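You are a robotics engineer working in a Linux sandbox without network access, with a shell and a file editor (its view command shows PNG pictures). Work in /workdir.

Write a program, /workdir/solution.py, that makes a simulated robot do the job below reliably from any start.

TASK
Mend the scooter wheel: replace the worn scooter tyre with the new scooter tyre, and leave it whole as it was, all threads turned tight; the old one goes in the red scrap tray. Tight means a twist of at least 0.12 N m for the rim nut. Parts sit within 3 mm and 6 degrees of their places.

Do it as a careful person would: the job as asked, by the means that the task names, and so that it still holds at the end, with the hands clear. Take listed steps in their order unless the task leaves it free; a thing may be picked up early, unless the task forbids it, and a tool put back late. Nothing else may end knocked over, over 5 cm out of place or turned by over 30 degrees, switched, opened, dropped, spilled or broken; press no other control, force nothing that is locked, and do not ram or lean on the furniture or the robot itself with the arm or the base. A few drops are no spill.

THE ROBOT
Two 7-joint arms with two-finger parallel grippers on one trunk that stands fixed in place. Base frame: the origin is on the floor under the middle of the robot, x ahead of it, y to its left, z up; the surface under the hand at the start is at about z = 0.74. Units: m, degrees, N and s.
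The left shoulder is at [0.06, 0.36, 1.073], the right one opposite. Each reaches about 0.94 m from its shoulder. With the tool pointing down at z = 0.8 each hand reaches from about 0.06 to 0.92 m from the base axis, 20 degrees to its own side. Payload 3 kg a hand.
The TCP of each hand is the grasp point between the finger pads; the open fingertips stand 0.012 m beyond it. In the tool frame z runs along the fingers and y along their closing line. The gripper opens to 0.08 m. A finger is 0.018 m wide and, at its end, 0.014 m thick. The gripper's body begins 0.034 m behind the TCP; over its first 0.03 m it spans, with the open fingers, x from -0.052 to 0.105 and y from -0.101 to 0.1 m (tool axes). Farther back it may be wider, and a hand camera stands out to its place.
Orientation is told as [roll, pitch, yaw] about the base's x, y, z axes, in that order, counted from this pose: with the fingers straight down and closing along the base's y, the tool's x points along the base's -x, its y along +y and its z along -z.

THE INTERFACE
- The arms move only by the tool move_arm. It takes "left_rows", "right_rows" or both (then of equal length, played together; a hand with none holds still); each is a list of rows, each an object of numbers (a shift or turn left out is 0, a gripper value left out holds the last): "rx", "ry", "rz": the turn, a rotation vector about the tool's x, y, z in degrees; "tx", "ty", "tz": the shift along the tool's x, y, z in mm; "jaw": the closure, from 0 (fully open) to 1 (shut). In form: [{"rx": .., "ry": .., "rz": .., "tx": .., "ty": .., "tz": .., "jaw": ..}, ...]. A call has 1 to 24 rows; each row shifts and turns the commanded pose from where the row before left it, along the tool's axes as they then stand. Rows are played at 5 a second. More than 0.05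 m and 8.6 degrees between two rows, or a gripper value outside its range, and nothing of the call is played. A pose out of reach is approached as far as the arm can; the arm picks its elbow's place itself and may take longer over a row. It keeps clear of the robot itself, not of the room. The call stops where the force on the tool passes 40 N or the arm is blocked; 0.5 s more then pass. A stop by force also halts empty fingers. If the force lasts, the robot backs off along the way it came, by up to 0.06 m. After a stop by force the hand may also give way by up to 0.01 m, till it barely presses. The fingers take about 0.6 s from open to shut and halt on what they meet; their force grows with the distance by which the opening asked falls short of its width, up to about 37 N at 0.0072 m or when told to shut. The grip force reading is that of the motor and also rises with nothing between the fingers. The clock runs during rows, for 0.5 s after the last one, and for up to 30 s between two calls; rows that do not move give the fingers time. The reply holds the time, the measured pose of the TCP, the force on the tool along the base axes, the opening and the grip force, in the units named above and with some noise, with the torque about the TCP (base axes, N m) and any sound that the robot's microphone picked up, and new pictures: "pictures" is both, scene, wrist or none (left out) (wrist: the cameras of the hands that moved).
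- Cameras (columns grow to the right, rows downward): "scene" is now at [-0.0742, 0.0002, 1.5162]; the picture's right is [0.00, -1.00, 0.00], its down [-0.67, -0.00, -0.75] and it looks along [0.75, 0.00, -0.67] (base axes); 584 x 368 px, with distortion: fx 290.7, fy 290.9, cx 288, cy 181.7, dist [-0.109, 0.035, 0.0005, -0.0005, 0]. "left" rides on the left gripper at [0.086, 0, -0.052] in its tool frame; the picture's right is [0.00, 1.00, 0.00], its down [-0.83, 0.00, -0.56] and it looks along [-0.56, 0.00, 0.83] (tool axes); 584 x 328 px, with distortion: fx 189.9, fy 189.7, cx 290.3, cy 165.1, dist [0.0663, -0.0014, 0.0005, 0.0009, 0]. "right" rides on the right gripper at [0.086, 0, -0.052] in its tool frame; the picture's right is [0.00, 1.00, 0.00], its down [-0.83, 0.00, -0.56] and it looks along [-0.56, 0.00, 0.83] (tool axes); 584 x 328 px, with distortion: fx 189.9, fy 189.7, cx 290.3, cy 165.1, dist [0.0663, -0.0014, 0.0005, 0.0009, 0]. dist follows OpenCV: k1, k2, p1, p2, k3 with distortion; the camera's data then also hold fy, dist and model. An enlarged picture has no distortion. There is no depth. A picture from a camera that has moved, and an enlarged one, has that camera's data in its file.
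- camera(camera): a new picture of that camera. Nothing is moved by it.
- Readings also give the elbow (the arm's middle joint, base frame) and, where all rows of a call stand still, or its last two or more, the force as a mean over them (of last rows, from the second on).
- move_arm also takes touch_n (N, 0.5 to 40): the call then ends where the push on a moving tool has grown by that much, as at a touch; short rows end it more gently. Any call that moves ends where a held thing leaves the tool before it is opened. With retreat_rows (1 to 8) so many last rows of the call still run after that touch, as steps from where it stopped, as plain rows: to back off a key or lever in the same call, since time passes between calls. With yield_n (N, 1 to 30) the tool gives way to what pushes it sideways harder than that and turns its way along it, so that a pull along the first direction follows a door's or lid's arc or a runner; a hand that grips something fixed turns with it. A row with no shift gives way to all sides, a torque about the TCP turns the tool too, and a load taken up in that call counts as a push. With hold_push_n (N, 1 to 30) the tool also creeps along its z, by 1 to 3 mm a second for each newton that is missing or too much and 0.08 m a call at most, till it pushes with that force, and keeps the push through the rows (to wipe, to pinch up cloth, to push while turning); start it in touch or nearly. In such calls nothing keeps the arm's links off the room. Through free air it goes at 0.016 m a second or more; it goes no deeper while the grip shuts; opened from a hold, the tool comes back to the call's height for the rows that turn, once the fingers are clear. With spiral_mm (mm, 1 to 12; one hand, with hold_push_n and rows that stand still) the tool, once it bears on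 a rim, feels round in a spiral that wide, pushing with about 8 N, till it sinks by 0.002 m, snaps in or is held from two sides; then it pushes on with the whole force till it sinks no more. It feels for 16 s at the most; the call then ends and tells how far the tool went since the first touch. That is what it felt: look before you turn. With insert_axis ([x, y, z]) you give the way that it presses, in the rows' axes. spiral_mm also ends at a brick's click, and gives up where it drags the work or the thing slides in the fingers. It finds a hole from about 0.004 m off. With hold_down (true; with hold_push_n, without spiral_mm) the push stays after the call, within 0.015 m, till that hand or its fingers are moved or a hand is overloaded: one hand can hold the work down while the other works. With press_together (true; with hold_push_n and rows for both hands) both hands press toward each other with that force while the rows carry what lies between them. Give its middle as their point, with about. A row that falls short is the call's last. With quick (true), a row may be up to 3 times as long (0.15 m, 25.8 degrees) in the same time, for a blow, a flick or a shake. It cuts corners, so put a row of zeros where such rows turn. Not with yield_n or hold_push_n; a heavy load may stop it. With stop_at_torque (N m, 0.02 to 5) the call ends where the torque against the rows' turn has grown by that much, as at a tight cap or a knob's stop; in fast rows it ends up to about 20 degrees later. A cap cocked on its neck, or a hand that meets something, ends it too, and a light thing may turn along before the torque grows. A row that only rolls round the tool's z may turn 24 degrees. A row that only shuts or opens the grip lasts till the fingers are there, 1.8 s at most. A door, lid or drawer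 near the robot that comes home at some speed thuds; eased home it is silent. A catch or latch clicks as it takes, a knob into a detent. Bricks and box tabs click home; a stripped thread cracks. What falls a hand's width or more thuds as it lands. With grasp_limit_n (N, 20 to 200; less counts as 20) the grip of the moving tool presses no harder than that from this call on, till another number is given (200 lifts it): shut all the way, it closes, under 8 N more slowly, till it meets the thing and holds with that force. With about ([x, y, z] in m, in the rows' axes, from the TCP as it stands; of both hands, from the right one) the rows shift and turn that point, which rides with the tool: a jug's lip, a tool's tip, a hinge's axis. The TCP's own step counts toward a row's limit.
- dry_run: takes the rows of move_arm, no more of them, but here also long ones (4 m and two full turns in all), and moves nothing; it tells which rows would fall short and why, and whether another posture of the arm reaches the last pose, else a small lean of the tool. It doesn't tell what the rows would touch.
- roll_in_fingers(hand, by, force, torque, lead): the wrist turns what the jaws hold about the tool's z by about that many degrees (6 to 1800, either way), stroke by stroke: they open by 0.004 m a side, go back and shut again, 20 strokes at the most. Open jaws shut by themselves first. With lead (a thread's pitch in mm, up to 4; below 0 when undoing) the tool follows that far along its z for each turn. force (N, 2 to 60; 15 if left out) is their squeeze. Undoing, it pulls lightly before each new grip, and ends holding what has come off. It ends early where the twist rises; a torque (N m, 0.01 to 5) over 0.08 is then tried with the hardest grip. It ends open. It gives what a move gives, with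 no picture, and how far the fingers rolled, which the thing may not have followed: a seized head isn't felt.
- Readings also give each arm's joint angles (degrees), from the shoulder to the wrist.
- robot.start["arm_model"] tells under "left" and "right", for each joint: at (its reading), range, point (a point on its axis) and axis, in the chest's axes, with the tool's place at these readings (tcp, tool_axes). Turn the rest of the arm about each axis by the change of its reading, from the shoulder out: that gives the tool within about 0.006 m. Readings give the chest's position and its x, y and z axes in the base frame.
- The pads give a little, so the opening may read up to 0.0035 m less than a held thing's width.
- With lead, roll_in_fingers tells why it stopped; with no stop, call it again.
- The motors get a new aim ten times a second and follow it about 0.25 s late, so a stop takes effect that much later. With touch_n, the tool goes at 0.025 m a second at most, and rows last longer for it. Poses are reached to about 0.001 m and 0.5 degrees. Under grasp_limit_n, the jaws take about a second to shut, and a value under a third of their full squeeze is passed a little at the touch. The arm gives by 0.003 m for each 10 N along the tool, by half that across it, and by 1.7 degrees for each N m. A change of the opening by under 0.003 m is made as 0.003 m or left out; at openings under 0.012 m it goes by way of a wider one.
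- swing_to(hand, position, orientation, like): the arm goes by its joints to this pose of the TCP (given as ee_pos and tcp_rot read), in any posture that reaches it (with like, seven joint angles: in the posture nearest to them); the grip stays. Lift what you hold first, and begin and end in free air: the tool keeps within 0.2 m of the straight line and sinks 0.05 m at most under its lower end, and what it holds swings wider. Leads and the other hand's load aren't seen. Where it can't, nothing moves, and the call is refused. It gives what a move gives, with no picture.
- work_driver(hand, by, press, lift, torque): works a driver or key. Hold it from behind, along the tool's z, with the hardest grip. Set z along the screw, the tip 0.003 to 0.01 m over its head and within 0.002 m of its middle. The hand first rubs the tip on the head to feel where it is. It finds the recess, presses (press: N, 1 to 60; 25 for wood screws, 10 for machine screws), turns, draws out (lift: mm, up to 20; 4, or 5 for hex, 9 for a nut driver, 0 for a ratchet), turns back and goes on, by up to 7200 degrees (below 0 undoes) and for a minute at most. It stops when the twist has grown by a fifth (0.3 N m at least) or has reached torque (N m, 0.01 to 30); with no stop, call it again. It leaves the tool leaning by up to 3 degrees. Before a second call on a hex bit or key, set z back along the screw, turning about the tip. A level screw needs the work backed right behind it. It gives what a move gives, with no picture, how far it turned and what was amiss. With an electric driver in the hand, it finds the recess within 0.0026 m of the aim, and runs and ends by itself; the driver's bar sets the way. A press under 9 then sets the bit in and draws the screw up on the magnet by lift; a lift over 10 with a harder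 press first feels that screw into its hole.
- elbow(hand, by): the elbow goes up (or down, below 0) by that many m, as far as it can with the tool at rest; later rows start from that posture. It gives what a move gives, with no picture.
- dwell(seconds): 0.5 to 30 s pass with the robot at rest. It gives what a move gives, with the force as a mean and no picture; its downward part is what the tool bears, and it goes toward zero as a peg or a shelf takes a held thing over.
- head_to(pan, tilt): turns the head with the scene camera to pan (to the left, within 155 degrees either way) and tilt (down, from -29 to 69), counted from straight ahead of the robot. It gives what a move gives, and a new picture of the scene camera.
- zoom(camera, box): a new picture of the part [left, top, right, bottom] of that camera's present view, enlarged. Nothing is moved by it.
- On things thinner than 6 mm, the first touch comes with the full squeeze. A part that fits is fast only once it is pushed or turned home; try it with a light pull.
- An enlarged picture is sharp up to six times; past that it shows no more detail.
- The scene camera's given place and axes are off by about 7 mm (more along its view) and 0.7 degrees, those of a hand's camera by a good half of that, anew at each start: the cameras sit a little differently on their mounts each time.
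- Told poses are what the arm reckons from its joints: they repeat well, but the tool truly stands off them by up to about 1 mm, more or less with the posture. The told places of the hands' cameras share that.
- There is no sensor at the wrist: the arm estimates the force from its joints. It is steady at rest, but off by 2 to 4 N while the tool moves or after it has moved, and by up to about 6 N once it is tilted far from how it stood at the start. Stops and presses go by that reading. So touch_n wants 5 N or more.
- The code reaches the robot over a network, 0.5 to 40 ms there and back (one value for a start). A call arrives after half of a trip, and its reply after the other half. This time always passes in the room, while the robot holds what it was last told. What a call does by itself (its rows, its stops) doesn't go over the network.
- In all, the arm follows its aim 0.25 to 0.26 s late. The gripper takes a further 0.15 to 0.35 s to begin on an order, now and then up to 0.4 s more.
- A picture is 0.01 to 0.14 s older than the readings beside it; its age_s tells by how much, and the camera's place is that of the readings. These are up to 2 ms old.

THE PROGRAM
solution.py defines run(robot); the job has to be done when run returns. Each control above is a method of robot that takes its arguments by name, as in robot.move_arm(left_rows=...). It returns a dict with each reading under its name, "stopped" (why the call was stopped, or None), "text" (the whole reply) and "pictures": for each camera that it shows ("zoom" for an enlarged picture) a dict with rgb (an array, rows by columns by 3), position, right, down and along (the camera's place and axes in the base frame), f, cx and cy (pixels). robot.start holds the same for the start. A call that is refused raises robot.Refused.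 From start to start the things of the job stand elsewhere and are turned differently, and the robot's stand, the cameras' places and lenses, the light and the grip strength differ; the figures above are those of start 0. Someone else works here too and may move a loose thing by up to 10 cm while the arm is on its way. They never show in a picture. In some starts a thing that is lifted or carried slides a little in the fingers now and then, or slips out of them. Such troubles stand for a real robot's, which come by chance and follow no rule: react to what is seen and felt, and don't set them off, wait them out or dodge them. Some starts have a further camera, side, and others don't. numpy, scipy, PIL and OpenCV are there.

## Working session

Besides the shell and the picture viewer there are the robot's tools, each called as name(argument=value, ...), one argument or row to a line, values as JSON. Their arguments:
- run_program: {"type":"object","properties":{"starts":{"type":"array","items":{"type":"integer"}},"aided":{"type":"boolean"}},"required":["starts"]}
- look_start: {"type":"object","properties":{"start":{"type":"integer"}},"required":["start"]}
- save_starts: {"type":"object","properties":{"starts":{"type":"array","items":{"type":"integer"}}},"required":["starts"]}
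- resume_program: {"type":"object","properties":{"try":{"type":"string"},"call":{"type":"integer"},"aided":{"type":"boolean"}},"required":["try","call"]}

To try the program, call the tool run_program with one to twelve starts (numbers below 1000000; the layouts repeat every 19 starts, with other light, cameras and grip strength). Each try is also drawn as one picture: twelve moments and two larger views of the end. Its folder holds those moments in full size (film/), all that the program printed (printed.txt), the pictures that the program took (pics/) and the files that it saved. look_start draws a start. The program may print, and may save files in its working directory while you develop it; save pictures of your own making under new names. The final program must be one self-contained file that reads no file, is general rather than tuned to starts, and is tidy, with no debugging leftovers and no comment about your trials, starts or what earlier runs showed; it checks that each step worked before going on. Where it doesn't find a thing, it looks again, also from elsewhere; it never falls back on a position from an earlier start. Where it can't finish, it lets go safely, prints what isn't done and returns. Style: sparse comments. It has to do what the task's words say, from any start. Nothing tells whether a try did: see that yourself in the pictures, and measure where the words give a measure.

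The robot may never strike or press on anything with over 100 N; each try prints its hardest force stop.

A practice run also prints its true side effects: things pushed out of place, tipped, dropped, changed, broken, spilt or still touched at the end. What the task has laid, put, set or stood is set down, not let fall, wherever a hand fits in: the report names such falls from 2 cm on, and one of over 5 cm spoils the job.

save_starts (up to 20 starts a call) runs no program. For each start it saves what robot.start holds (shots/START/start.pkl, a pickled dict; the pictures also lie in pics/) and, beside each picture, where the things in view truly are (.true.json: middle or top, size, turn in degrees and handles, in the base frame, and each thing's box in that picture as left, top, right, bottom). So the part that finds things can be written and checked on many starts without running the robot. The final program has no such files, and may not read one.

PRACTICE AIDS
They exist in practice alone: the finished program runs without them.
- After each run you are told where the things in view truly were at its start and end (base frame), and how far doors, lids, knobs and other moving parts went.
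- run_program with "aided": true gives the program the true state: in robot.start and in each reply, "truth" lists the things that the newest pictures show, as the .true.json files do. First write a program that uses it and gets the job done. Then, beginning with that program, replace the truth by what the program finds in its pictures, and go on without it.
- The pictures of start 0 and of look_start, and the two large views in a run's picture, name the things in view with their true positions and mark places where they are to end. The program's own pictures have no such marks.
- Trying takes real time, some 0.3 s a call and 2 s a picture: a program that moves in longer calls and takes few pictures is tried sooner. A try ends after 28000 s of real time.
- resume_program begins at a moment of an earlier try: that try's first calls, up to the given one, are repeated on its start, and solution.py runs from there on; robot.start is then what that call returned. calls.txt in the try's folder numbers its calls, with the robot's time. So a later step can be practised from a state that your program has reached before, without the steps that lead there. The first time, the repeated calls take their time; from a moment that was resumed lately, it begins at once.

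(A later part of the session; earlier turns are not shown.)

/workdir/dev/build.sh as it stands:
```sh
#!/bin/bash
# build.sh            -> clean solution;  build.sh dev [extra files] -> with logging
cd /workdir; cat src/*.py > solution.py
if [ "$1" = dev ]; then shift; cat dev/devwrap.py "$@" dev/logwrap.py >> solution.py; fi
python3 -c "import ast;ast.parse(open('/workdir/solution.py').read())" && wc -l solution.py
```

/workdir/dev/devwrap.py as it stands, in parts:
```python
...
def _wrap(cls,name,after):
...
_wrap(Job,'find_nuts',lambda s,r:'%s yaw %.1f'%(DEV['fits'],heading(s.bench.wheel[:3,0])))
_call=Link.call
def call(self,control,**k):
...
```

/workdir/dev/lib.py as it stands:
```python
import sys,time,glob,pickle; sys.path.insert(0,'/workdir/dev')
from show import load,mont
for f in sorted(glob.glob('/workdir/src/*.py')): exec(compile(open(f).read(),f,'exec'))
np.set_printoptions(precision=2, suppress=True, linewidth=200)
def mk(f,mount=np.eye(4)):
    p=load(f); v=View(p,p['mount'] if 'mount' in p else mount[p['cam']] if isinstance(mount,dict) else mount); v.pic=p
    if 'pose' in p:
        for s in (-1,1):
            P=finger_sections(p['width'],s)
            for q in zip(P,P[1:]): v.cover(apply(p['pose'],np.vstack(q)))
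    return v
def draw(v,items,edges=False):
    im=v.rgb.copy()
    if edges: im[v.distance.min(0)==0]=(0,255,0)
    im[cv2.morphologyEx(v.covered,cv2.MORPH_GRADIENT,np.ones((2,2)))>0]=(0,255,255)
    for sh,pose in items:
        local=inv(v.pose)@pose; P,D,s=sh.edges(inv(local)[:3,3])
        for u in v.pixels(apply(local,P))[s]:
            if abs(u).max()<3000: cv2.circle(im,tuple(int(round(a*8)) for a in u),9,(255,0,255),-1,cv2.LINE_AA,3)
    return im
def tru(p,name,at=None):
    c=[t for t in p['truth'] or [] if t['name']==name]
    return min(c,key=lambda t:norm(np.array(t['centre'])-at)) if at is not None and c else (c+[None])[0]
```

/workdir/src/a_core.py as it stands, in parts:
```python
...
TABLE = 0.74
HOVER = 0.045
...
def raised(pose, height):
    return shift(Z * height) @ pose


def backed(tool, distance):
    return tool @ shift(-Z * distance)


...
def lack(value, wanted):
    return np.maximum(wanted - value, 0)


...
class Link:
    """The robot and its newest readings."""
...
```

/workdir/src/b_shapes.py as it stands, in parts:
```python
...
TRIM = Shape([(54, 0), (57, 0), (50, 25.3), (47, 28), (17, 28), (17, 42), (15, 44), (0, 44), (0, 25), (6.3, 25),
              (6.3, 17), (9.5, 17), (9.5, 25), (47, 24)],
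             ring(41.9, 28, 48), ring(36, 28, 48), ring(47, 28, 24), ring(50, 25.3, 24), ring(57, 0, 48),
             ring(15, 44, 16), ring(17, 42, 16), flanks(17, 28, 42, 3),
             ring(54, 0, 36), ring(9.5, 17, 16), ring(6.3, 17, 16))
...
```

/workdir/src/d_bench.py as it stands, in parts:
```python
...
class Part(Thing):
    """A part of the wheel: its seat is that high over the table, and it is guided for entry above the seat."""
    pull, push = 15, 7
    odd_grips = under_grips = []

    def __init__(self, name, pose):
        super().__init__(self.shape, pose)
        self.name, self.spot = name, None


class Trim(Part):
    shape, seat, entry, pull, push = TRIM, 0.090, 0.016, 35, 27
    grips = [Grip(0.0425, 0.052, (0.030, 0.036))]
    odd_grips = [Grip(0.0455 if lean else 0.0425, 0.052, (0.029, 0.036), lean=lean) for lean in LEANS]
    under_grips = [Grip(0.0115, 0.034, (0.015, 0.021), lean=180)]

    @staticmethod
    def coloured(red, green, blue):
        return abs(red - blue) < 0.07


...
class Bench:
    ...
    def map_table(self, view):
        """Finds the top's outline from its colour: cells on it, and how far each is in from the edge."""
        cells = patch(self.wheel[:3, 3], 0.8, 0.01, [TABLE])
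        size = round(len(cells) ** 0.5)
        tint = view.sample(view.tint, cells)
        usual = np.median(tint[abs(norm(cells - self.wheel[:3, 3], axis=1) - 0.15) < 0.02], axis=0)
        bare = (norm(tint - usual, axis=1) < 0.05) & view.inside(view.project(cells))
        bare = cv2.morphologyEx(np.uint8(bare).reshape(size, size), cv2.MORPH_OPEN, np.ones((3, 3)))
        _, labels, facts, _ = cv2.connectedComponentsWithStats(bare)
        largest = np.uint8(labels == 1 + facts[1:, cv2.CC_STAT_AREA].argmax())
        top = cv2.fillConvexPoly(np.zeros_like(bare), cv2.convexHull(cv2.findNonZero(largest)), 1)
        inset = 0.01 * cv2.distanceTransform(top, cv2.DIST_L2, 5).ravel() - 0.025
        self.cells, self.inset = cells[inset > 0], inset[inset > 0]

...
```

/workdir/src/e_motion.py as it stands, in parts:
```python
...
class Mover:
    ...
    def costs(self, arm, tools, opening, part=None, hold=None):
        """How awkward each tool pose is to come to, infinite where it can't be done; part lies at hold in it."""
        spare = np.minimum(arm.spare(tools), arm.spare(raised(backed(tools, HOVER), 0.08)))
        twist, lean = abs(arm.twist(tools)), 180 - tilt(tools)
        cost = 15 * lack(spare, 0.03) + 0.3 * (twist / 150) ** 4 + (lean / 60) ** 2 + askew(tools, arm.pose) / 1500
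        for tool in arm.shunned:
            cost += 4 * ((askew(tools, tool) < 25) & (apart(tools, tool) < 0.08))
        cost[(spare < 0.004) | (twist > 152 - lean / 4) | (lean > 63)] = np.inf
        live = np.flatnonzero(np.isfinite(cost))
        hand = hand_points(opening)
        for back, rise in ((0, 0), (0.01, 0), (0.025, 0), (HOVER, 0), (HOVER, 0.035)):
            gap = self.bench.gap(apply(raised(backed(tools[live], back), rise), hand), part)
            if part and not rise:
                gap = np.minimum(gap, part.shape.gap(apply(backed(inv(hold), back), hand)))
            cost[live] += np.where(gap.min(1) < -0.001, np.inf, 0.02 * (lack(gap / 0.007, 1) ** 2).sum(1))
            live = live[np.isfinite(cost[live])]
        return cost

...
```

```bash
cd /workdir && python3 - <<'E'
p='/workdir/src/d_bench.py'; s=open(p).read()
s=s.replace("    pull, push = 15, 7\n","    pull, push, nearly = 15, 12, (0.001, 0.005)\n")
s=s.replace("    shape, seat, entry, pull, push = TRIM, 0.090, 0.016, 35, 27\n","    shape, seat, entry = TRIM, 0.090, 0.016\n    pull, push, nearly = 35, 27, (-0.01, 0.009)\n")
open(p,'w').write(s)
E
for s in 3 5; do time python3 dev/mock2.py $s | grep -v "^[a-z]"; done
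```

```text
  choose wheel trim left lean 0 yaw -0 twist 62 spare 0.042 0.0s
  put wheel trim [0.7   0.45  0.778] yaw 0 lean 0 spare 0.154
  put rim nut 1 [0.69 0.31 0.76] yaw -60 lean 0 spare 0.165
  put rim nut 2 [0.71 0.26 0.76] yaw -60 lean 0 spare 0.140
  put rim nut 3 [ 0.7  -0.03  0.76] yaw -75 lean 0 spare 0.049
  put rim nut 4 [0.68 0.36 0.76] yaw -60 lean 0 spare 0.177
  choose outer rim half left lean 0 yaw -91 twist -29 spare 0.041 0.0s
  put outer rim half [0.8   0.33  0.766] yaw -90 lean 0 spare 0.059
  choose worn tyre right lean 32 yaw 186 twist 107 spare 0.005 0.1s
  put worn tyre [ 0.85  -0.2    0.792] yaw 126 lean 32 spare 0.030
  choose new tyre left lean 20 yaw -81 twist -53 spare 0.030 0.1s
  put new tyre [0.79  0.13  0.819] yaw -103 lean 20 spare 0.031
  choose outer rim half left lean 0 yaw -90 twist -43 spare 0.060 0.0s
  put outer rim half [0.79  0.13  0.836] yaw -91 lean 0 spare 0.041
  choose rim nut 1 left lean 0 yaw -60 twist -10 spare 0.166 0.0s
  put rim nut 1 [0.814 0.154 0.854] yaw -61 lean 0 spare 0.025
  choose rim nut 2 left lean 0 yaw -60 twist -6 spare 0.141 0.0s
  put rim nut 2 [0.766 0.106 0.854] yaw -61 lean 0 spare 0.057
  choose rim nut 3 left lean 0 yaw -75 twist 1 spare 0.050 0.1s
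  put rim nut 3 [0.79 0.35 0.76] yaw -75 lean 0 spare 0.069
  choose rim nut 3 left lean 0 yaw -75 twist -29 spare 0.069 0.0s
  put rim nut 3 [0.79 0.35 0.76] yaw -75 lean 0 spare 0.069
  choose rim nut 3 left lean 0 yaw -75 twist -29 spare 0.069 0.0s
  put rim nut 3 [0.79 0.35 0.76] yaw -75 lean 0 spare 0.069
  choose rim nut 3 left lean 0 yaw -75 twist -29 spare 0.069 0.0s
  put rim nut 3 [0.79 0.35 0.76] yaw -75 lean 0 spare 0.069
  choose rim nut 3 left lean 0 yaw -75 twist -29 spare 0.069 0.0s
  put rim nut 3 [0.79 0.35 0.76] yaw -75 lean 0 spare 0.069
  choose rim nut 3 left lean 0 yaw -75 twist -29 spare 0.069 0.0s
  put rim nut 3 [0.79 0.35 0.76] yaw -75 lean 0 spare 0.069
  choose rim nut 3 left lean 0 yaw -75 twist -29 spare 0.069 0.0s
  put rim nut 3 [0.79 0.35 0.76] yaw -75 lean 0 spare 0.069
  choose rim nut 3 left lean 0 yaw -75 twist -29 spare 0.069 0.0s
  put rim nut 3 [0.79 0.35 0.76] yaw -75 lean 0 spare 0.069
  choose rim nut 3 left lean 0 yaw -75 twist -29 spare 0.069 0.0s
  put rim nut 3 [0.79 0.35 0.76] yaw -75 lean 0 spare 0.069
  choose rim nut 3 left lean 0 yaw -75 twist -29 spare 0.069 0.0s
  put rim nut 3 [0.79 0.35 0.76] yaw -75 lean 0 spare 0.069
  choose rim nut 3 left lean 0 yaw -75 twist -29 spare 0.069 0.0s
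  put rim nut 3 [0.79 0.35 0.76] yaw -75 lean 0 spare 0.069
  choose rim nut 3 left lean 0 yaw -75 twist -29 spare 0.069 0.0s
  put rim nut 3 [0.79 0.35 0.76] yaw -75 lean 0 spare 0.069
  choose rim nut 3 left lean 0 yaw -75 twist -29 spare 0.069 0.0s
  put rim nut 3 [0.79 0.35 0.76] yaw -75 lean 0 spare 0.069
  choose rim nut 3 left lean 0 yaw -75 twist -29 spare 0.069 0.0s
  put rim nut 3 [0.79 0.35 0.76] yaw -75 lean 0 spare 0.069
  choose wheel trim right lean 0 yaw 0 twist -68 spare 0.068 0.0s
  put wheel trim [ 0.6   -0.24   0.778] yaw 0 lean 0 spare 0.246
  put rim nut 1 [ 0.71 -0.23  0.76] yaw 60 lean 0 spare 0.135
  put rim nut 2 [ 0.77 -0.23  0.76] yaw 75 lean 0 spare 0.077
  put rim nut 3 [ 0.64 -0.33  0.76] yaw 60 lean 0 spare 0.215
  put rim nut 4 [ 0.64 -0.38  0.76] yaw 60 lean 0 spare 0.216
  choose outer rim half right lean 0 yaw 89 twist 21 spare 0.067 0.0s
  put outer rim half [0.6   0.1   0.766] yaw 90 lean 0 spare 0.090
  choose worn tyre right lean 20 yaw 96 twist 28 spare 0.042 0.2s
  put worn tyre [ 0.8   -0.4    0.792] yaw 96 lean 20 spare 0.068
  choose rim nut 4 right lean 0 yaw 60 twist 17 spare 0.217 0.1s
  put rim nut 4 [ 0.69 -0.28  0.76] yaw 60 lean 0 spare 0.162
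  choose new tyre left lean 20 yaw -87 twist -27 spare 0.034 0.1s
  put new tyre [ 0.74  -0.07   0.819] yaw -175 lean 20 spare 0.050
  choose outer rim half right lean 0 yaw -0 twist -85 spare 0.091 0.0s
  put outer rim half [ 0.74  -0.07   0.836] yaw -1 lean 0 spare 0.067
  choose rim nut 1 right lean 0 yaw 60 twist 4 spare 0.136 0.0s
  put rim nut 1 [ 0.764 -0.046  0.854] yaw 59 lean 0 spare 0.036
  choose rim nut 2 right lean 0 yaw 135 twist 80 spare 0.077 0.0s
  put rim nut 2 [ 0.716 -0.094  0.854] yaw 119 lean 0 spare 0.100
  choose rim nut 3 right lean 0 yaw 0 twist -48 spare 0.216 0.0s
  put rim nut 3 [ 0.764 -0.094  0.854] yaw -1 lean 0 spare 0.055
  choose rim nut 4 right lean 0 yaw 0 twist -52 spare 0.163 0.0s
  put rim nut 4 [ 0.716 -0.046  0.854] yaw -1 lean 0 spare 0.079
  choose wheel trim right lean 0 yaw 30 twist -28 spare 0.247 0.0s
  put wheel trim [ 0.74  -0.07   0.862] yaw 29 lean 0 spare 0.068
[-0.21 -0.61  0.  ] [0.49 0.64 0.  ]Traceback (most recent call last):
  File "/workdir/dev/mock2.py", line 43, in <module>
    for name,step in job.steps(): step(); print(name,round(r.st['time_s']))
                                  ~~~~^^
  File "/workdir/src/g_job.py", line 128, in fit_nuts
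    self.handler.bring(nut, Seat(stud, Nut.seat))
    ~~~~~~~~~~~~~~~~~~^^^^^^^^^^^^^^^^^^^^^^^^^^^
  File "/workdir/src/f_handling.py", line 44, in bring
    raise Failed(f'the {part.name} could not be brought to its place')
Failed: the rim nut 3 could not be brought to its place

real	0m10.813s
user	0m10.760s
sys	0m0.421s

real	0m8.800s
user	0m8.870s
sys	0m0.310s
```

```bash
cd /workdir && python3 - <<'E'
p='/workdir/src/e_motion.py'; s=open(p).read()
s=s.replace('''        spare = np.minimum(arm.spare(tools), arm.spare(raised(backed(tools, HOVER), 0.08)))
''','''        aloft = raised(tools, lack(tools[:, 2, 3:], TABLE + 0.17))
        spare = arm.spare(np.array([tools, backed(tools, HOVER), aloft])).min(0)
''')
open(p,'w').write(s)
p='/workdir/src/d_bench.py'; s=open(p).read()
s=s.replace(".ravel() - 0.025",".ravel() - 0.03")
open(p,'w').write(s)
p='/workdir/dev/devwrap.py'; s=open(p).read()
s=s.replace("_call=Link.call","_wrap(Bench,'map_table',lambda s,r,v:'%s %s'%((s.cells-s.wheel[:3,3]).min(0),(s.cells-s.wheel[:3,3]).max(0)))\n_call=Link.call")
open(p,'w').write(s)
E
for s in 3 8 1 7 2; do python3 dev/mock2.py $s | grep -E "tyre |Fail|^\[" | grep -v "^[a-z]"; done; dev/build.sh dev
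```

```text
  choose worn tyre right lean 32 yaw 186 twist 107 spare 0.005 0.1s
  put worn tyre [ 0.85  -0.2    0.792] yaw 126 lean 32 spare 0.030
  choose new tyre left lean 20 yaw -81 twist -53 spare 0.030 0.1s
  put new tyre [0.79  0.13  0.819] yaw -103 lean 20 spare 0.031
[-0.19 -0.65  0.  ] [0.49 0.58 0.  ]
  choose worn tyre right lean 20 yaw 174 twist 99 spare 0.072 0.2s
  put worn tyre [ 0.8   -0.3    0.792] yaw 114 lean 20 spare 0.078
  choose new tyre left lean 20 yaw -165 twist -123 spare 0.021 0.1s
  put new tyre [0.74  0.03  0.819] yaw -175 lean 20 spare 0.102
[-0.19 -0.61  0.  ] [0.49 0.61 0.  ]
  choose worn tyre right lean 20 yaw 174 twist 96 spare 0.044 0.2s
  put worn tyre [ 0.8   -0.25   0.792] yaw 120 lean 20 spare 0.075
  choose new tyre left lean 20 yaw -81 twist -42 spare 0.031 0.1s
  put new tyre [0.74  0.08  0.819] yaw -88 lean 20 spare 0.037
[-0.18 -0.61  0.  ] [0.52 0.63 0.  ]
  choose worn tyre right lean 20 yaw 174 twist 102 spare 0.097 0.2s
  put worn tyre [ 0.8   -0.35   0.792] yaw 111 lean 20 spare 0.082
  choose new tyre left lean 20 yaw -81 twist -39 spare 0.032 0.1s
  put new tyre [ 0.74  -0.02   0.819] yaw -175 lean 20 spare 0.077
[-0.17 -0.63  0.  ] [0.5  0.62 0.  ]
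  choose worn tyre right lean 20 yaw 174 twist 99 spare 0.072 0.2s
  put worn tyre [ 0.8   -0.3    0.792] yaw 114 lean 20 spare 0.078
  choose new tyre left lean 20 yaw -33 twist 17 spare 0.043 0.1s
  put new tyre [0.74  0.03  0.819] yaw -103 lean 20 spare 0.030
[-0.18 -0.6   0.  ] [0.54 0.65 0.  ]
1400 solution.py
```

run_program(
  starts=[38,39,40,41,43,44,45,46,47,51],
  aided=true,
)

```text
start 38: the program ran to its end; ended at 1205 s after 663 calls; force stops 0; side effects: none; picture: runs/016_start38/film.png
truly, at the start (base frame, m): new scooter tyre middle [0.746, 0.354, 0.765], turned 102.0 degrees; outer rim half middle [0.74, 0.03, 0.822], turned -90.0 degrees; wheel trim middle [0.74, 0.03, 0.852], turned -90.0 degrees; worn scooter tyre middle [0.74, 0.03, 0.795], turned -90.0 degrees; red scrap tray top [0.8, -0.3, 0.744], turned -90.0 degrees
truly, at the end (base frame, m): new scooter tyre middle [0.741, 0.03, 0.795], turned -67.0 degrees; outer rim half middle [0.74, 0.031, 0.822], turned -90.0 degrees; wheel trim middle [0.74, 0.03, 0.853], turned -123.0 degrees; worn scooter tyre middle [0.802, -0.298, 0.769], turned -150.0 degrees; red scrap tray top [0.8, -0.3, 0.744], turned -90.0 degrees

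start 39: the program ran to its end; ended at 1181 s after 646 calls; force stops 0; side effects: none; picture: runs/016_start39/film.png
truly, at the start (base frame, m): new scooter tyre middle [0.82, 0.436, 0.765], turned -175.0 degrees; outer rim half middle [0.74, 0.08, 0.822], turned -90.0 degrees; wheel trim middle [0.74, 0.08, 0.852], turned -90.0 degrees; worn scooter tyre middle [0.74, 0.08, 0.795], turned -90.0 degrees; red scrap tray top [0.8, -0.25, 0.744], turned -90.0 degrees; scrap tray middle [0.8, -0.25, 0.754], turned -90.0 degrees
truly, at the end (base frame, m): new scooter tyre middle [0.74, 0.08, 0.795], turned -178.0 degrees; outer rim half middle [0.74, 0.081, 0.822], turned -90.0 degrees; wheel trim middle [0.74, 0.08, 0.853], turned -104.0 degrees; worn scooter tyre middle [0.796, -0.251, 0.769], turned -148.0 degrees; red scrap tray top [0.8, -0.25, 0.744], turned -90.0 degrees

start 40: the program ran to its end; ended at 1238 s after 658 calls; force stops 0; side effects: none; picture: runs/016_start40/film.png
truly, at the start (base frame, m): new scooter tyre middle [0.751, 0.294, 0.765], turned -179.0 degrees; outer rim half middle [0.74, 0.03, 0.822], turned -90.0 degrees; wheel trim middle [0.74, 0.03, 0.852], turned -90.0 degrees; worn scooter tyre middle [0.74, 0.03, 0.795], turned -90.0 degrees; red scrap tray top [0.8, -0.3, 0.744], turned -90.0 degrees; scrap tray middle [0.8, -0.3, 0.754], turned -90.0 degrees
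truly, at the end (base frame, m): new scooter tyre middle [0.74, 0.03, 0.795], turned 39.0 degrees; outer rim half middle [0.74, 0.03, 0.822], turned -90.0 degrees; wheel trim middle [0.74, 0.03, 0.852], turned -121.0 degrees; worn scooter tyre middle [0.8, -0.299, 0.769], turned -150.0 degrees; red scrap tray top [0.8, -0.3, 0.744], turned -90.0 degrees

start 41: the program ran to its end; ended at 1145 s after 625 calls; force stops 0; side effects: none; picture: runs/016_start41/film.png
truly, at the start (base frame, m): new scooter tyre middle [0.805, 0.585, 0.765], turned 64.0 degrees; outer rim half middle [0.79, 0.13, 0.822], turned -90.0 degrees; wheel trim middle [0.79, 0.13, 0.852], turned -90.0 degrees; worn scooter tyre middle [0.79, 0.13, 0.795], turned -90.0 degrees; red scrap tray top [0.85, -0.2, 0.744], turned -90.0 degrees; scrap tray middle [0.85, -0.2, 0.754], turned -90.0 degrees
truly, at the end (base frame, m): new scooter tyre middle [0.79, 0.13, 0.795], turned 46.0 degrees; outer rim half middle [0.79, 0.131, 0.822], turned -90.0 degrees; wheel trim middle [0.79, 0.13, 0.852], turned -104.0 degrees; worn scooter tyre middle [0.85, -0.2, 0.769], turned -147.0 degrees; red scrap tray top [0.85, -0.2, 0.744], turned -90.0 degrees

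start 43: the program ran to its end; ended at 1173 s after 654 calls; force stops 0; side effects: none; picture: runs/016_start43/film.png
truly, at the start (base frame, m): new scooter tyre middle [0.779, 0.171, 0.765], turned -19.0 degrees; outer rim half middle [0.74, -0.07, 0.822], turned -90.0 degrees; wheel trim middle [0.74, -0.07, 0.852], turned -90.0 degrees; worn scooter tyre middle [0.74, -0.07, 0.795], turned -90.0 degrees; red scrap tray top [0.8, -0.4, 0.744], turned -90.0 degrees
truly, at the end (base frame, m): new scooter tyre middle [0.74, -0.069, 0.795], turned -103.0 degrees; outer rim half middle [0.74, -0.07, 0.822], turned -90.0 degrees; wheel trim middle [0.74, -0.07, 0.853], turned -94.0 degrees; worn scooter tyre middle [0.8, -0.399, 0.769], turned -90.0 degrees; red scrap tray top [0.8, -0.4, 0.744], turned -90.0 degrees

start 44: the program ran to its end; ended at 1263 s after 709 calls; force stops 0; side effects: none; picture: runs/016_start44/film.png
truly, at the start (base frame, m): new scooter tyre middle [0.802, 0.398, 0.765], turned 157.0 degrees; outer rim half middle [0.74, 0.08, 0.822], turned -90.0 degrees; wheel trim middle [0.74, 0.08, 0.852], turned -90.0 degrees; worn scooter tyre middle [0.74, 0.08, 0.795], turned -90.0 degrees; red scrap tray top [0.8, -0.25, 0.744], turned -90.0 degrees; scrap tray middle [0.8, -0.25, 0.754], turned -90.0 degrees
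truly, at the end (base frame, m): new scooter tyre middle [0.74, 0.079, 0.795], turned 139.0 degrees; outer rim half middle [0.741, 0.08, 0.822], turned -90.0 degrees; wheel trim middle [0.74, 0.08, 0.853], turned -120.0 degrees; worn scooter tyre middle [0.796, -0.25, 0.769], turned -144.0 degrees; red scrap tray top [0.8, -0.25, 0.744], turned -90.0 degrees

start 45: the program ran to its end; ended at 1224 s after 683 calls; force stops 1, the hardest at 71 N; side effects: none; picture: runs/016_start45/film.png
truly, at the start (base frame, m): new scooter tyre middle [0.819, 0.401, 0.765], turned -59.0 degrees; outer rim half middle [0.74, -0.02, 0.822], turned -90.0 degrees; wheel trim middle [0.74, -0.02, 0.852], turned -90.0 degrees; worn scooter tyre middle [0.74, -0.02, 0.795], turned -90.0 degrees; red scrap tray top [0.8, -0.35, 0.744], turned -90.0 degrees
truly, at the end (base frame, m): new scooter tyre middle [0.74, -0.02, 0.795], turned -148.0 degrees; outer rim half middle [0.739, -0.019, 0.822], turned -90.0 degrees; wheel trim middle [0.74, -0.02, 0.852], turned -90.0 degrees; worn scooter tyre middle [0.799, -0.35, 0.769], turned -153.0 degrees; red scrap tray top [0.8, -0.35, 0.744], turned -90.0 degrees

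start 46: the program ran to its end; ended at 1171 s after 640 calls; force stops 0; side effects: none; picture: runs/016_start46/film.png
truly, at the start (base frame, m): new scooter tyre middle [0.9, 0.398, 0.765], turned -35.0 degrees; outer rim half middle [0.74, 0.03, 0.822], turned -90.0 degrees; wheel trim middle [0.74, 0.03, 0.852], turned -90.0 degrees; worn scooter tyre middle [0.74, 0.03, 0.795], turned -90.0 degrees; red scrap tray top [0.8, -0.3, 0.744], turned -90.0 degrees; scrap tray middle [0.8, -0.3, 0.754], turned -90.0 degrees
truly, at the end (base frame, m): new scooter tyre middle [0.74, 0.03, 0.795], turned -49.0 degrees; outer rim half middle [0.74, 0.03, 0.822], turned -89.0 degrees; wheel trim middle [0.74, 0.03, 0.852], turned -120.0 degrees; worn scooter tyre middle [0.799, -0.298, 0.769], turned -150.0 degrees; red scrap tray top [0.8, -0.3, 0.744], turned -90.0 degrees

start 47: the program ran to its end; ended at 1159 s after 622 calls; force stops 0; side effects: none; picture: runs/016_start47/film.png
truly, at the start (base frame, m): new scooter tyre middle [0.792, 0.461, 0.765], turned -66.0 degrees; outer rim half middle [0.79, 0.13, 0.822], turned -90.0 degrees; wheel trim middle [0.79, 0.13, 0.852], turned -90.0 degrees; worn scooter tyre middle [0.79, 0.13, 0.795], turned -90.0 degrees; red scrap tray top [0.85, -0.2, 0.744], turned -90.0 degrees
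truly, at the end (base frame, m): new scooter tyre middle [0.79, 0.13, 0.795], turned -105.0 degrees; outer rim half middle [0.79, 0.13, 0.822], turned -90.0 degrees; wheel trim middle [0.79, 0.13, 0.852], turned -120.0 degrees; worn scooter tyre middle [0.852, -0.2, 0.769], turned -147.0 degrees; red scrap tray top [0.85, -0.2, 0.744], turned -90.0 degrees

start 51: the program ran to its end; ended at 1248 s after 741 calls; force stops 0; side effects: none; picture: runs/016_start51/film.png
truly, at the start (base frame, m): new scooter tyre middle [0.809, 0.322, 0.765], turned -141.0 degrees; outer rim half middle [0.74, -0.07, 0.822], turned -90.0 degrees; wheel trim middle [0.74, -0.07, 0.852], turned -90.0 degrees; worn scooter tyre middle [0.74, -0.07, 0.795], turned -90.0 degrees; red scrap tray top [0.8, -0.4, 0.744], turned -90.0 degrees; scrap tray middle [0.8, -0.4, 0.754], turned -90.0 degrees
truly, at the end (base frame, m): new scooter tyre middle [0.74, -0.07, 0.795], turned 127.0 degrees; outer rim half middle [0.739, -0.071, 0.822], turned -90.0 degrees; wheel trim middle [0.74, -0.07, 0.853], turned -89.0 degrees; worn scooter tyre middle [0.799, -0.4, 0.769], turned -90.0 degrees; red scrap tray top [0.8, -0.4, 0.744], turned -90.0 degrees
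```

```bash
cd /workdir && grep -v "^ " runs/016_*/log.txt | grep -v ":done:" | cut -c1-230; grep -c "^done" runs/016_*/log.txt; cut -c1-190 runs/016_start38/log.txt | sed -n '1,28p'
```

```text
runs/016_start38/log.txt:outer rim half: it slipped out of the fingers
runs/016_start38/log.txt:outer rim half: found at [0.596 0.199 0.754], tilted by 0 degrees
runs/016_start39/log.txt:rim nut 4: it does not come free
runs/016_start39/log.txt:rim nut 4: found at [0.716 0.104 0.843], tilted by 0 degrees
runs/016_start40/log.txt:rim nut 3: it slipped out of the fingers
runs/016_start40/log.txt:rim nut 3: found at [0.764 0.006 0.844], tilted by 0 degrees
runs/016_start40/log.txt:rim nut 3: something lies on its spot
runs/016_start40/log.txt:outer rim half: it slipped out of the fingers
runs/016_start40/log.txt:outer rim half: found at [0.679 0.481 0.754], tilted by 0 degrees
runs/016_start43/log.txt:rim nut 1: it slipped out of the fingers
runs/016_start43/log.txt:rim nut 1: found at [ 0.725 -0.122  0.834], tilted by 0 degrees
runs/016_start44/log.txt:rim nut 3: it slipped out of the fingers
runs/016_start44/log.txt:rim nut 3: found at [0.759 0.091 0.846], tilted by 101 degrees
runs/016_start44/log.txt:rim nut 3: it is not seen where it should be
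runs/016_start44/log.txt:rim nut 3: found at [0.755 0.096 0.843], tilted by 51 degrees
runs/016_start44/log.txt:rim nut 1: it slipped out of the fingers
runs/016_start44/log.txt:rim nut 1: found at [0.781 0.261 0.751], tilted by 0 degrees
runs/016_start45/log.txt:rim nut 1: stopped in row 1 (right hand): the force on the tool passed its limit at 71 N (the readings are from after the stop); the commanded pose is now the measured one
runs/016_start45/log.txt:rim nut 1: found at [0.764 0.005 0.837], tilted by 0 degrees
runs/016_start47/log.txt:rim nut 4: something lies on its spot
runs/016_start51/log.txt:rim nut 4: it is not tight on the rim
runs/016_start51/log.txt:rim nut 4: found at [ 0.716 -0.055  0.84 ], tilted by 109 degrees
runs/016_start51/log.txt:rim nut 4: it is not seen where it should be
runs/016_start51/log.txt:rim nut 4: found at [ 0.716 -0.045  0.835], tilted by 0 degrees
runs/016_start38/log.txt:9
runs/016_start39/log.txt:9
runs/016_start40/log.txt:9
runs/016_start41/log.txt:9
runs/016_start43/log.txt:9
runs/016_start44/log.txt:9
runs/016_start45/log.txt:9
runs/016_start46/log.txt:9
runs/016_start47/log.txt:9
runs/016_start51/log.txt:9
    [6] spot wheel [0.8] [0.7556 0.0187 0.83  ] 
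    [20] calibrate_hand [0.76, 0.83, 0.78, 0.85, 0.8] [0.7397 0.0294 0.74  ] 
    [34] calibrate_hand [0.8, 0.8] [0.7397 0.0294 0.74  ] 
    [40] spot scrap tray [0.83] [ 0.8021 -0.3     0.74  ] 
    [40] map_table [-0.19 -0.61  0.  ] [0.49 0.62 0.  ] 
    [40] spot new tyre [0.85] [0.7446 0.353  0.74  ] 
done: find the wheel, the new tyre and the tray
    [40] choose wheel trim left lean 0 usual True tilt 0 spare 0.051 
    [47] confirm #11 wheel trim [0.81] [0.74   0.0293 0.83  ] err [-0.  -0.7  0. ] tilt 0/0 
    [52] grasp l [0.7402 0.0295 0.8722] lean 0 twist 71 w 0.0329 F [-1.   0.7  0.6] 
       [54] call 32 pick ['heard: pop']  [0.7404, 0.0295, 0.8926]
    [62] check_hold #12 [0.77, 0.76] change 0.6 hold [ 0.4 -0.2 -0.3] err [ 0.6 -1.   0.5] tilt 0/0 
       [65] call 37 set_down  : the force on the tool changed by as much as was asked; the comman [0.6703, 0.5296, 0.7826]
    [65] set_down off [0.2 0.1 0.4] l [0.6703 0.5296 0.7826] lean 0 twist 30 w 0.0329 F [0.4 1.1 2. ] 
    [68] confirm #13 wheel trim [0.81] [0.6699 0.5294 0.74  ] err [-0.1 -0.6  0. ] tilt 0/0 
done: take off the wheel trim
    [76] find_nuts [0.59] yaw 0.4 
    [79] confirm #16 rim nut 1 [0.81] [0.7616 0.0534 0.8226] err [-2.4 -0.6 -2.4] tilt 0/0 
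    [141] grasp l [0.7631 0.0539 0.8567] lean 0 twist -111 w 0.0145 F [-0.2 -0.2  1.2] 
    [148] check_hold #17 [0.9, 0.93] change 0.9 hold [ 0.7 -0.1 -0.6] err [-0.4  0.   0.4] tilt 0/0 
       [151] call 65 set_down  : the force on the tool changed by as much as was asked; the comman [0.7702, 0.2086, 0.7642]
    [151] set_down off [ 0.  -0.3  0.3] l [0.7702 0.2086 0.7642] lean 0 twist -3 w 0.0145 F [-0.1  1.1  0.6] 
    [154] confirm #18 rim nut 1 [0.84] [0.7697 0.2086 0.74  ] err [-0.3 -0.4  0. ] tilt 0/0 
    [159] confirm #19 rim nut 2 [0.86] [0.7136 0.0053 0.8229] err [-2.4 -0.7 -2.1] tilt 0/0 
    [219] grasp l [0.7159 0.0053 0.8556] lean 0 twist -106 w 0.0145 F [-0.2  1.4  3. ] 
    [227] check_hold #20 [0.89, 0.89] change 1.4 hold [-0.1 -0.  -1.4] err [-0.5 -0.9  0.3] tilt 0/0 
       [230] call 89 set_down  : the force on the tool changed by as much as was asked; the comman [0.8199, 0.2295, 0.7634]
    [230] set_down off [0.3 0.1 0.3] l [0.8199 0.2295 0.7634] lean 0 twist -5 w 0.0145 F [-0.7  0.9  1.5] 
```

```bash
cd /workdir && cut -c1-190 runs/016_start38/log.txt | sed -n '/done: take off the outer/,$p' | awk 'NR<42'; echo ...; tail -24 runs/016_start38/log.txt | cut -c1-190
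```

```text
done: take off the outer rim half
    [411] choose worn tyre right lean 20 usual True tilt 20 spare 0.072 
    [427] confirm #31 worn tyre [0.76] [0.741  0.0293 0.77  ] err [ 1.  -0.7  0. ] tilt 0/0 
    [436] grasp r [0.741  0.0293 0.8222] lean 20 twist 99 w 0.0743 F [-1.6 -2.5 -0.7] 
    [445] check_tray [0.58] 0.0010 
    [445] check_hold #33 [0.64, 0.65] change 0.6 hold [-0.2  0.3  0.4] err [ 0.6 -1.7  0.8] tilt 0/0 
    [451] insert off [0.2 0.7 0.3] r [ 0.8025 -0.2993  0.7963] lean 20 twist 64 w 0.0743 F [-2.5 -3.2  2.8] 
    [454] confirm #34 worn tyre [0.92] [ 0.8028 -0.2987  0.7439] err [ 0.8 -0.7 -0.1] tilt 0/0 
done: put the worn tyre in the scrap tray
    [454] choose new tyre left lean 20 usual True tilt 20 spare 0.044 
    [462] confirm #35 new tyre [0.94] [0.7456 0.3537 0.74  ] err [-0.4 -0.3  0. ] tilt 0/0 
    [471] grasp l [0.7455 0.3538 0.7921] lean 20 twist 40 w 0.0741 F [-2.8 -1.8 -0.6] 
    [481] check_hold #36 [0.55, 0.61] change 0.4 hold [-0.  -0.2  0.4] err [-0.2 -0.7 -0.3] tilt 0/0 
    [486] insert off [0.6 0.3 0.2] l [0.7405 0.0295 0.822 ] lean 20 twist -103 w 0.0741 F [-0.2  2.4  6.2] 
    [490] confirm #37 new tyre [0.82] [0.7407 0.0293 0.7701] err [-0.4 -0.7  0.1] tilt 0/0 
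done: fit the new tyre
    [490] choose outer rim half left lean 0 usual True tilt 0 spare 0.207 
    [495] confirm #38 outer rim half [0.84] [0.6294 0.1994 0.74  ] err [-0.6 -0.6  0. ] tilt 0/0 
    [500] grasp l [0.6289 0.1992 0.7708] lean 0 twist -29 w 0.0297 F [-0.1  0.9  3.3] 
       [503] call 197 visit  : the held thing left the tool; the commanded pose is now the measu [0.6393, 0.1845, 0.9004]
outer rim half: it slipped out of the fingers
    [507] hunt #39 n1 at [0.6397 0.1994 0.752 ] -> 0.89 [0.5962 0.1989 0.7541] tilt 1 
    [513] hunt #41 n2 at [0.5962 0.1989 0.7541] -> 0.85 [0.5962 0.1992 0.7542] tilt 0 
outer rim half: found at [0.596 0.199 0.754], tilted by 0 degrees
    [513] find err [ 0.2 -0.9  0. ] tilt 0/0 cpu 4
    [513] choose outer rim half left lean 0 usual True tilt 0 spare 0.238 
    [516] confirm #42 outer rim half [0.76] [0.5967 0.1993 0.74  ] err [ 0.7 -0.7  0. ] tilt 0/0 
    [521] grasp l [0.5963 0.1991 0.7697] lean 0 twist 61 w 0.0297 F [-1.2 -1.4  1.2] 
    [527] check_hold #43 [0.71, 0.71] change 1.0 hold [-0.1  0.  -1. ] err [-0.3 -0.9 -0.3] tilt 0/0 
       [534] call 216 insert  ): the force on the tool changed by as much as was asked; the comma [0.7398, 0.0301, 0.8372]
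    [534] insert off [ 0.2  0.7 -0.3] l [0.7398 0.0301 0.8372] lean 0 twist 71 w 0.0297 F [-1.6  0.7 -0.8] 
    [536] confirm #44 outer rim half [0.67] [0.7398 0.0299 0.8075] err [-0.  -0.1 -0.5] tilt 1/0 
done: fit the outer rim half
    [536] choose rim nut 1 left lean 0 usual True tilt 0 spare 0.074 
    [540] confirm #45 rim nut 1 [0.84] [0.7697 0.2086 0.74  ] err [-0.3 -0.4  0. ] tilt 0/0 
    [545] grasp l [0.7695 0.209  0.7641] lean 0 twist -3 w 0.0145 F [ 1.   1.  -1.1] 
    [549] check_hold #46 [0.96, 0.96] change 0.8 hold [-0.1  0.3 -0.7] err [-0.  -0.1  0.6] tilt 0/0 
       [553] call 230 insert  : the force on the tool changed by as much as was asked; the comman [0.7638, 0.0535, 0.8564]
    [553] insert off [ 0.7 -0.   0.6] l [0.7638 0.0535 0.8564] lean 0 twist 9 w 0.0145 F [-1.5  0.7  1.7] 
    [556] confirm #47 rim nut 1 [0.81] [0.7648 0.0521 0.8315] err [ 0.6 -1.6 -0.5] tilt 2/0 
    [560] confirm #48 rim nut 1 [0.83] [0.764  0.0528 0.8322] err [-0.1 -0.9  0.2] tilt 2/0 
...
    [1096] turn_to_stop False after 240 w 0.0145 Tz -0.02 
    [1115] turn_to_stop True after 144 w 0.0161 Tz -0.05 
    [1118] confirm #64 rim nut 4 [0.84] [0.7157 0.054  0.8244] err [-0.3  0.   0.4] tilt 0/0 
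    [1122] confirm #65 rim nut 1 [0.92] [0.7632 0.053  0.8236] err [-0.8 -1.  -0.4] tilt 0/0 
    [1131] turn_to_stop True after 12 w 0.0156 Tz 0.19 
    [1134] confirm #66 rim nut 1 [0.87] [0.7636 0.0531 0.8238] err [-0.4 -0.9 -0.2] tilt 0/0 
    [1135] confirm #67 rim nut 2 [0.93] [0.7151 0.0053 0.8237] err [-0.9 -0.7 -0.3] tilt 0/0 
    [1143] turn_to_stop True after 12 w 0.0154 Tz 0.06 
    [1146] confirm #68 rim nut 2 [0.93] [0.7155 0.0054 0.8241] err [-0.5 -0.6  0.1] tilt 0/0 
    [1148] confirm #69 rim nut 3 [0.87] [0.7635 0.0053 0.8233] err [-0.5 -0.7  0.3] tilt 0/0 
    [1156] turn_to_stop True after 12 w 0.0156 Tz 0.07 
    [1159] confirm #70 rim nut 3 [0.85] [0.7634 0.0053 0.8236] err [-0.6 -0.7  0.6] tilt 0/0 
    [1160] confirm #71 rim nut 4 [0.91] [0.7155 0.0536 0.8237] err [-0.5 -0.4 -0.3] tilt 0/0 
    [1168] turn_to_stop True after 12 w 0.0154 Tz 0.09 
    [1171] confirm #72 rim nut 4 [0.89] [0.7156 0.0533 0.8239] err [-0.4 -0.7 -0.1] tilt 0/0 
done: fit and tighten the rim nuts
    [1171] choose wheel trim left lean 0 usual True tilt 0 spare 0.168 
    [1175] confirm #73 wheel trim [0.79] [0.6697 0.5295 0.74  ] err [-0.3 -0.5  0. ] tilt 0/0 
    [1180] grasp l [0.6703 0.5298 0.7825] lean 0 twist 59 w 0.0329 F [ 1.3 -1.3  1.8] 
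    [1189] check_hold #74 [0.74, 0.75] change 0.4 hold [ 0.2 -0.1 -0.3] err [-0.2 -0.3 -0.3] tilt 0/0 
       [1194] call 658 insert  ): the force on the tool changed by as much as was asked; the comma [0.7406, 0.0295, 0.8739]
    [1197] insert off [0.7 0.  1.3] l [0.7405 0.0294 0.8735] lean 0 twist 71 w 0.0329 F [-5.7  2.2 21.1] 
    [1200] confirm #75 wheel trim [0.84] [0.7395 0.029  0.8308] err [-0.5 -0.9 -0.2] tilt 0/0 
done: press on the wheel trim
```

```bash
cd /workdir && for s in 39 40 41 43 45 46; do echo == $s; tail -6 runs/016_start$s/log.txt | grep -E "insert" | cut -c1-170; done; echo; grep -h "heard" runs/016_*/log.txt | sed 's/.*call [0-9]* //' | cut -c1-40 | sed 's/\].*/]/' | sort | uniq -c; echo == 45; grep -B12 -A8 "^rim nut 1: stopped" runs/016_start45/log.txt | cut -c1-190
```

```text
== 39
       [1171] call 641 insert  ): the force on the tool changed by as much as was asked; the comma [0.741, 0.0798, 0.8769]
    [1174] insert off [ 0.1 -0.3  0.7] l [0.7406 0.0797 0.8734] lean 0 twist 68 w 0.0323 F [-7.1  5.3 18.1] 
== 40
       [1229] call 654 insert ['heard: snap']  [0.7402, 0.03, 0.8722]
    [1229] insert off [ 0.2  0.  -0.1] l [0.7402 0.03   0.8722] lean 0 twist 70 w 0.0330 F [-13.3   2.7  23.9] 
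== 41
       [1136] call 621 insert ['heard: snap']  [0.7902, 0.1296, 0.873]
    [1136] insert off [ 0.8 -0.6 -0.1] l [0.7902 0.1296 0.873 ] lean 1 twist 63 w 0.0322 F [-9.8  1.6 23.5] 
== 43
       [1162] call 649 insert  d): the force on the tool changed by as much as was asked; the comm [0.7403, -0.0701, 0.8747]
    [1164] insert off [0.5 0.2 0.8] r [ 0.7404 -0.0699  0.8743] lean 0 twist 22 w 0.0329 F [-4.  -5.1 18.9] 
== 45
       [1216] call 679 insert ['heard: snap']  [0.7407, -0.0205, 0.873]
    [1216] insert off [ 0.1  0.3 -0.4] r [ 0.7407 -0.0205  0.873 ] lean 0 twist 49 w 0.0330 F [-10.   -3.2  19.5] 
== 46
       [1159] call 635 insert  ): the force on the tool changed by as much as was asked; the comma [0.7404, 0.03, 0.8743]
    [1162] insert off [ 0.6 -0.2  0.9] l [0.7411 0.0296 0.8742] lean 0 twist 71 w 0.0330 F [-2.5  3.8 18.1] 

      4 insert ['heard: snap']
      1 let_go ['heard: snap']
     10 pick ['heard: pop']
== 45
done: fit the outer rim half
    [514] choose rim nut 1 right lean 0 usual True tilt 0 spare 0.124 
    [517] confirm #41 rim nut 1 [0.92] [ 0.7104 -0.1792  0.74  ] err [ 0.4 -0.2  0. ] tilt 0/0 
    [522] grasp r [ 0.7113 -0.1794  0.7645] lean 0 twist -0 w 0.0147 F [-1.2  0.7 -0.1] 
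    [527] check_hold #42 [0.89, 0.88] change 0.5 hold [ 0.3 -0.4  0.1] err [ 0.2  0.2 -0.1] tilt 0/0 
    [531] insert off [ 0.3 -0.3  0.5] r [0.7641 0.0047 0.8571] lean 0 twist -12 w 0.0147 F [-0.2 -0.5  3.2] 
    [534] confirm #43 rim nut 1 [0.95] [0.7641 0.0045 0.8324] err [0.1 0.4 0.4] tilt 0/0 
    [538] confirm #44 rim nut 1 [0.86] [0.7642 0.0043 0.8324] err [0.2 0.2 0.4] tilt 0/0 
    [609] turn_to_stop False after 240 w 0.0147 Tz -0.05 
    [635] turn_to_stop False after 240 w 0.0147 Tz 0.07 
       [647] call 282 g  ): the force on the tool passed its limit at 71 N (the readings are [0.7655, 0.004, 0.8494]
    [647] turn_to_stop EXC after 19 w 0.0147 Tz -0.08 
rim nut 1: stopped in row 1 (right hand): the force on the tool passed its limit at 71 N (the readings are from after the stop); the commanded pose is now the measured one
    [654] hunt #45 n1 at [0.7602 0.0003 0.848 ] -> 0.79 [0.7614 0.0021 0.8415] tilt 3 
    [666] hunt #47 n2 at [0.7614 0.0021 0.8415] -> 0.45 [0.7659 0.0039 0.84  ] tilt 7 
    [669] hunt #48 n1 at [ 0.7702 -0.0097  0.8   ] -> 0.79 [0.7616 0.0029 0.8392] tilt 3 
    [681] hunt #50 n2 at [0.7616 0.0029 0.8392] -> 0.67 [0.7636 0.0049 0.8374] tilt 5 
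rim nut 1: found at [0.764 0.005 0.837], tilted by 0 degrees
    [681] find err [0.4 0.5 2.4] tilt 0/0 cpu 3
    [690] confirm #51 rim nut 1 [0.89] [0.7643 0.0047 0.8243] err [0.3 0.7 0.3] tilt 0/0 
    [706] turn_to_stop True after 120 w 0.0154 Tz 0.27 
```

```bash
cd /workdir && grep -h turn_to_stop runs/016_start{38,39,43,51}/log.txt | awk '{printf "%s%s/%s ", substr($3,1,1),$5,$7*1000} $3=="True"{printf "| "}'; echo; echo == 47; grep -B7 -A4 "something lies" runs/016_start47/log.txt | cut -c1-190; echo == 40;  grep -B16 -A4 "something lies" runs/016_start40/log.txt | cut -c1-190; echo == 39;  grep -B4 -A5 "come free" runs/016_start39/log.txt | cut -c1-190
```

```text
F240/14.5 F240/14.5 T179/15.4 | F240/14.5 F240/14.5 T156/16.1 | F240/14.5 F240/14.5 T192/15.9 | F240/14.5 F240/14.5 T144/16.1 | T12/15.6 | T12/15.4 | T12/15.6 | T12/15.4 | F240/14.5 F240/14.3 T155/16.1 | F240/14.5 F240/14.4 T168/16.1 | F240/14.5 F240/14.5 T168/15.9 | F240/14.5 T168/16.1 | T11/15.4 | T12/15.6 | T12/15.4 | T12/15.8 | F240/14.3 F240/14.3 T155/15.7 | F240/14.3 F240/14.3 T120/15.4 | F240/14.3 F240/14.3 T119/15.4 | F240/14.3 F240/14.3 T143/15 | T12/15.7 | T12/15.4 | T12/15.4 | T12/15.7 | F240/14.7 F240/14.7 T132/15.3 | F240/14.7 F240/14.5 T144/15.5 | F240/14.5 F240/14.7 T156/15.5 | F240/14.7 F240/14.7 F240/14.5 F240/14.7 F240/14.7 T132/15.8 | T36/16 | T12/15.5 | T11/15.3 | T12/15.8 | 
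== 47
    [307] confirm #24 rim nut 3 [0.93] [ 0.6713 -0.0503  0.74  ] err [ 0.3 -0.3  0. ] tilt 0/0 
    [312] confirm #25 rim nut 4 [0.92] [0.7662 0.1539 0.8244] err [ 0.2 -0.1  0.4] tilt 0/0 
    [372] grasp l [0.7658 0.1541 0.8564] lean 0 twist -118 w 0.0145 F [ 2.3 -0.4 -1.2] 
    [378] check_hold #26 [0.89, 0.89] change 0.8 hold [0.3 0.3 0.7] err [0.  0.6 0.2] tilt 0/0 
       [381] call 136 set_down  : the force on the tool changed by as much as was asked; the comman [0.8103, 0.2697, 0.7707]
       [382] call 137 set_down  : the force on the tool changed by as much as was asked; the comman [0.8102, 0.2694, 0.771]
    [382] set_down off [ 0.3 -0.2  5.9] l [0.8102 0.2694 0.771 ] lean 0 twist -23 w 0.0145 F [3.  0.7 1.2] 
rim nut 4: something lies on its spot
    [386] check_hold #27 [0.88, 0.88] change 0.4 hold [0.4 0.5 0.9] err [ 0.4  0.1 -0.7] tilt 1/0 
       [389] call 141 set_down  : the force on the tool changed by as much as was asked; the comman [0.6701, 0.3987, 0.7649]
    [389] set_down off [ 0.2 -0.7 -0.5] l [0.6701 0.3987 0.7649] lean 0 twist -33 w 0.0145 F [ 1.7 -0.8 -0.5] 
    [392] confirm #28 rim nut 4 [0.94] [0.6703 0.3991 0.74  ] err [0.3 0.1 0. ] tilt 0/0 
== 40
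    [229] set_down off [0.1 0.7 0.5] l [0.6298 0.2205 0.7638] lean 0 twist -1 w 0.0144 F [-2.9 -0.1  1.6] 
    [232] confirm #21 rim nut 2 [0.93] [0.6299 0.2205 0.74  ] err [-0.1  0.5  0. ] tilt 0/0 
    [237] confirm #22 rim nut 3 [0.86] [0.7646 0.0064 0.8251] err [0.6 0.4 0.1] tilt 0/0 
    [297] grasp l [0.7641 0.0058 0.8567] lean 0 twist -110 w 0.0144 F [-2.5 -2.6  1. ] 
       [300] call 109 pick  : the held thing left the tool; the commanded pose is now the measu [0.7638, 0.006, 0.8687]
rim nut 3: it slipped out of the fingers
    [306] hunt #23 n1 at [ 0.77 -0.    0.8 ] -> 0.76 [0.764  0.0059 0.8434] tilt 3 
    [318] hunt #25 n2 at [0.764  0.0059 0.8434] -> 0.74 [0.7639 0.0061 0.8437] tilt 0 
rim nut 3: found at [0.764 0.006 0.844], tilted by 0 degrees
    [318] find err [-0.2  0.1  0.7] tilt 0/0 
    [325] confirm #26 rim nut 3 [0.84] [0.7639 0.0057 0.8323] err [-0.1 -0.3  0.3] tilt 0/0 
    [342] grasp l [0.7636 0.006  0.8565] lean 0 twist -110 w 0.0144 F [-1.4 -0.6  2.9] 
    [349] check_hold #27 [0.89, 0.88] change 0.8 hold [ 0.6  0.3 -0.4] err [ 0.1 -0.2 -0.2] tilt 0/0 
       [352] call 133 set_down  : the force on the tool changed by as much as was asked; the comman [0.7795, 0.1581, 0.7742]
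       [353] call 134 set_down  : the force on the tool changed by as much as was asked; the comman [0.7794, 0.1585, 0.7749]
    [353] set_down off [-0.2 -0.9 10.8] l [0.7794 0.1585 0.7749] lean 0 twist -29 w 0.0144 F [-2.9 -0.9  0.2] 
rim nut 3: something lies on its spot
    [356] check_hold #28 [0.92, 0.91] change 0.5 hold [ 0.2  0.  -0.5] err [ 0.3 -0.4 -0. ] tilt 0/0 
       [360] call 138 set_down  : the force on the tool changed by as much as was asked; the comman [0.63, 0.1695, 0.7641]
    [360] set_down off [-0.  -0.2  0.1] l [0.63   0.1695 0.7641] lean 0 twist -26 w 0.0144 F [-2.7  0.7  1.2] 
    [362] confirm #29 rim nut 3 [0.86] [0.6301 0.1698 0.74  ] err [ 0.1 -0.2  0. ] tilt 0/0 
== 39
    [972] confirm #59 rim nut 4 [0.86] [0.7163 0.1046 0.8334] err [0.6 1.4 1.4] tilt 4/0 
    [974] confirm #60 rim nut 4 [0.69] [0.7177 0.1025 0.8343] err [ 2.  -0.7  2.3] tilt 4/0 
    [991] grasp l [0.7156 0.104  0.8585] lean 0 twist -111 w 0.0145 F [-0.4  0.5  0.4] 
       [994] call 516 pick  : the force on the tool changed by as much as was asked; the comman [0.716, 0.1037, 0.8582]
rim nut 4: it does not come free
    [998] hunt #61 n1 at [0.7098 0.1102 0.8   ] -> 0.82 [0.715  0.1053 0.8441] tilt 3 
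    [1003] hunt #63 n2 at [0.715  0.1053 0.8441] -> 0.74 [0.7158 0.104  0.8428] tilt 2 
rim nut 4: found at [0.716 0.104 0.843], tilted by 0 degrees
    [1003] find err [-0.2 -0.3 -0.2] tilt 0/0 
    [1011] confirm #64 rim nut 4 [0.91] [0.7153 0.104  0.8314] err [-0.7  0.  -0.6] tilt 0/0 
```

```bash
cd /workdir && sed -n '222,236p;254,284p' runs/016_start45/calls.txt | cut -c1-200
```

```text
222 547.7 s move_arm
223 553.6 s move_arm
224 559.9 s move_arm
225 566.0 s move_arm
226 572.4 s move_arm
227 578.5 s move_arm
228 584.9 s move_arm
229 590.8 s move_arm
230 591.6 s move_arm
231 592.3 s move_arm
232 593.4 s move_arm
233 594.1 s move_arm
234 594.9 s move_arm
235 595.6 s move_arm
236 596.3 s move_arm
254 616.8 s move_arm
255 618.9 s move_arm
256 620.2 s move_arm
257 621.7 s move_arm
258 622.4 s move_arm
259 623.1 s move_arm
260 623.9 s move_arm
261 624.6 s move_arm
262 625.3 s move_arm
263 626.0 s move_arm
264 626.7 s move_arm
265 627.5 s move_arm
266 628.2 s move_arm
267 628.9 s move_arm
268 629.6 s move_arm
269 630.4 s move_arm
270 631.1 s move_arm
271 631.8 s move_arm
272 632.5 s move_arm
273 633.3 s move_arm
274 634.0 s move_arm
275 634.7 s move_arm
276 635.4 s move_arm
277 636.6 s move_arm
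278 641.9 s move_arm
279 643.8 s move_arm
280 644.9 s move_arm
281 645.6 s move_arm
282 646.6 s move_arm
283 648.8 s move_arm
284 650.5 s move_arm
```

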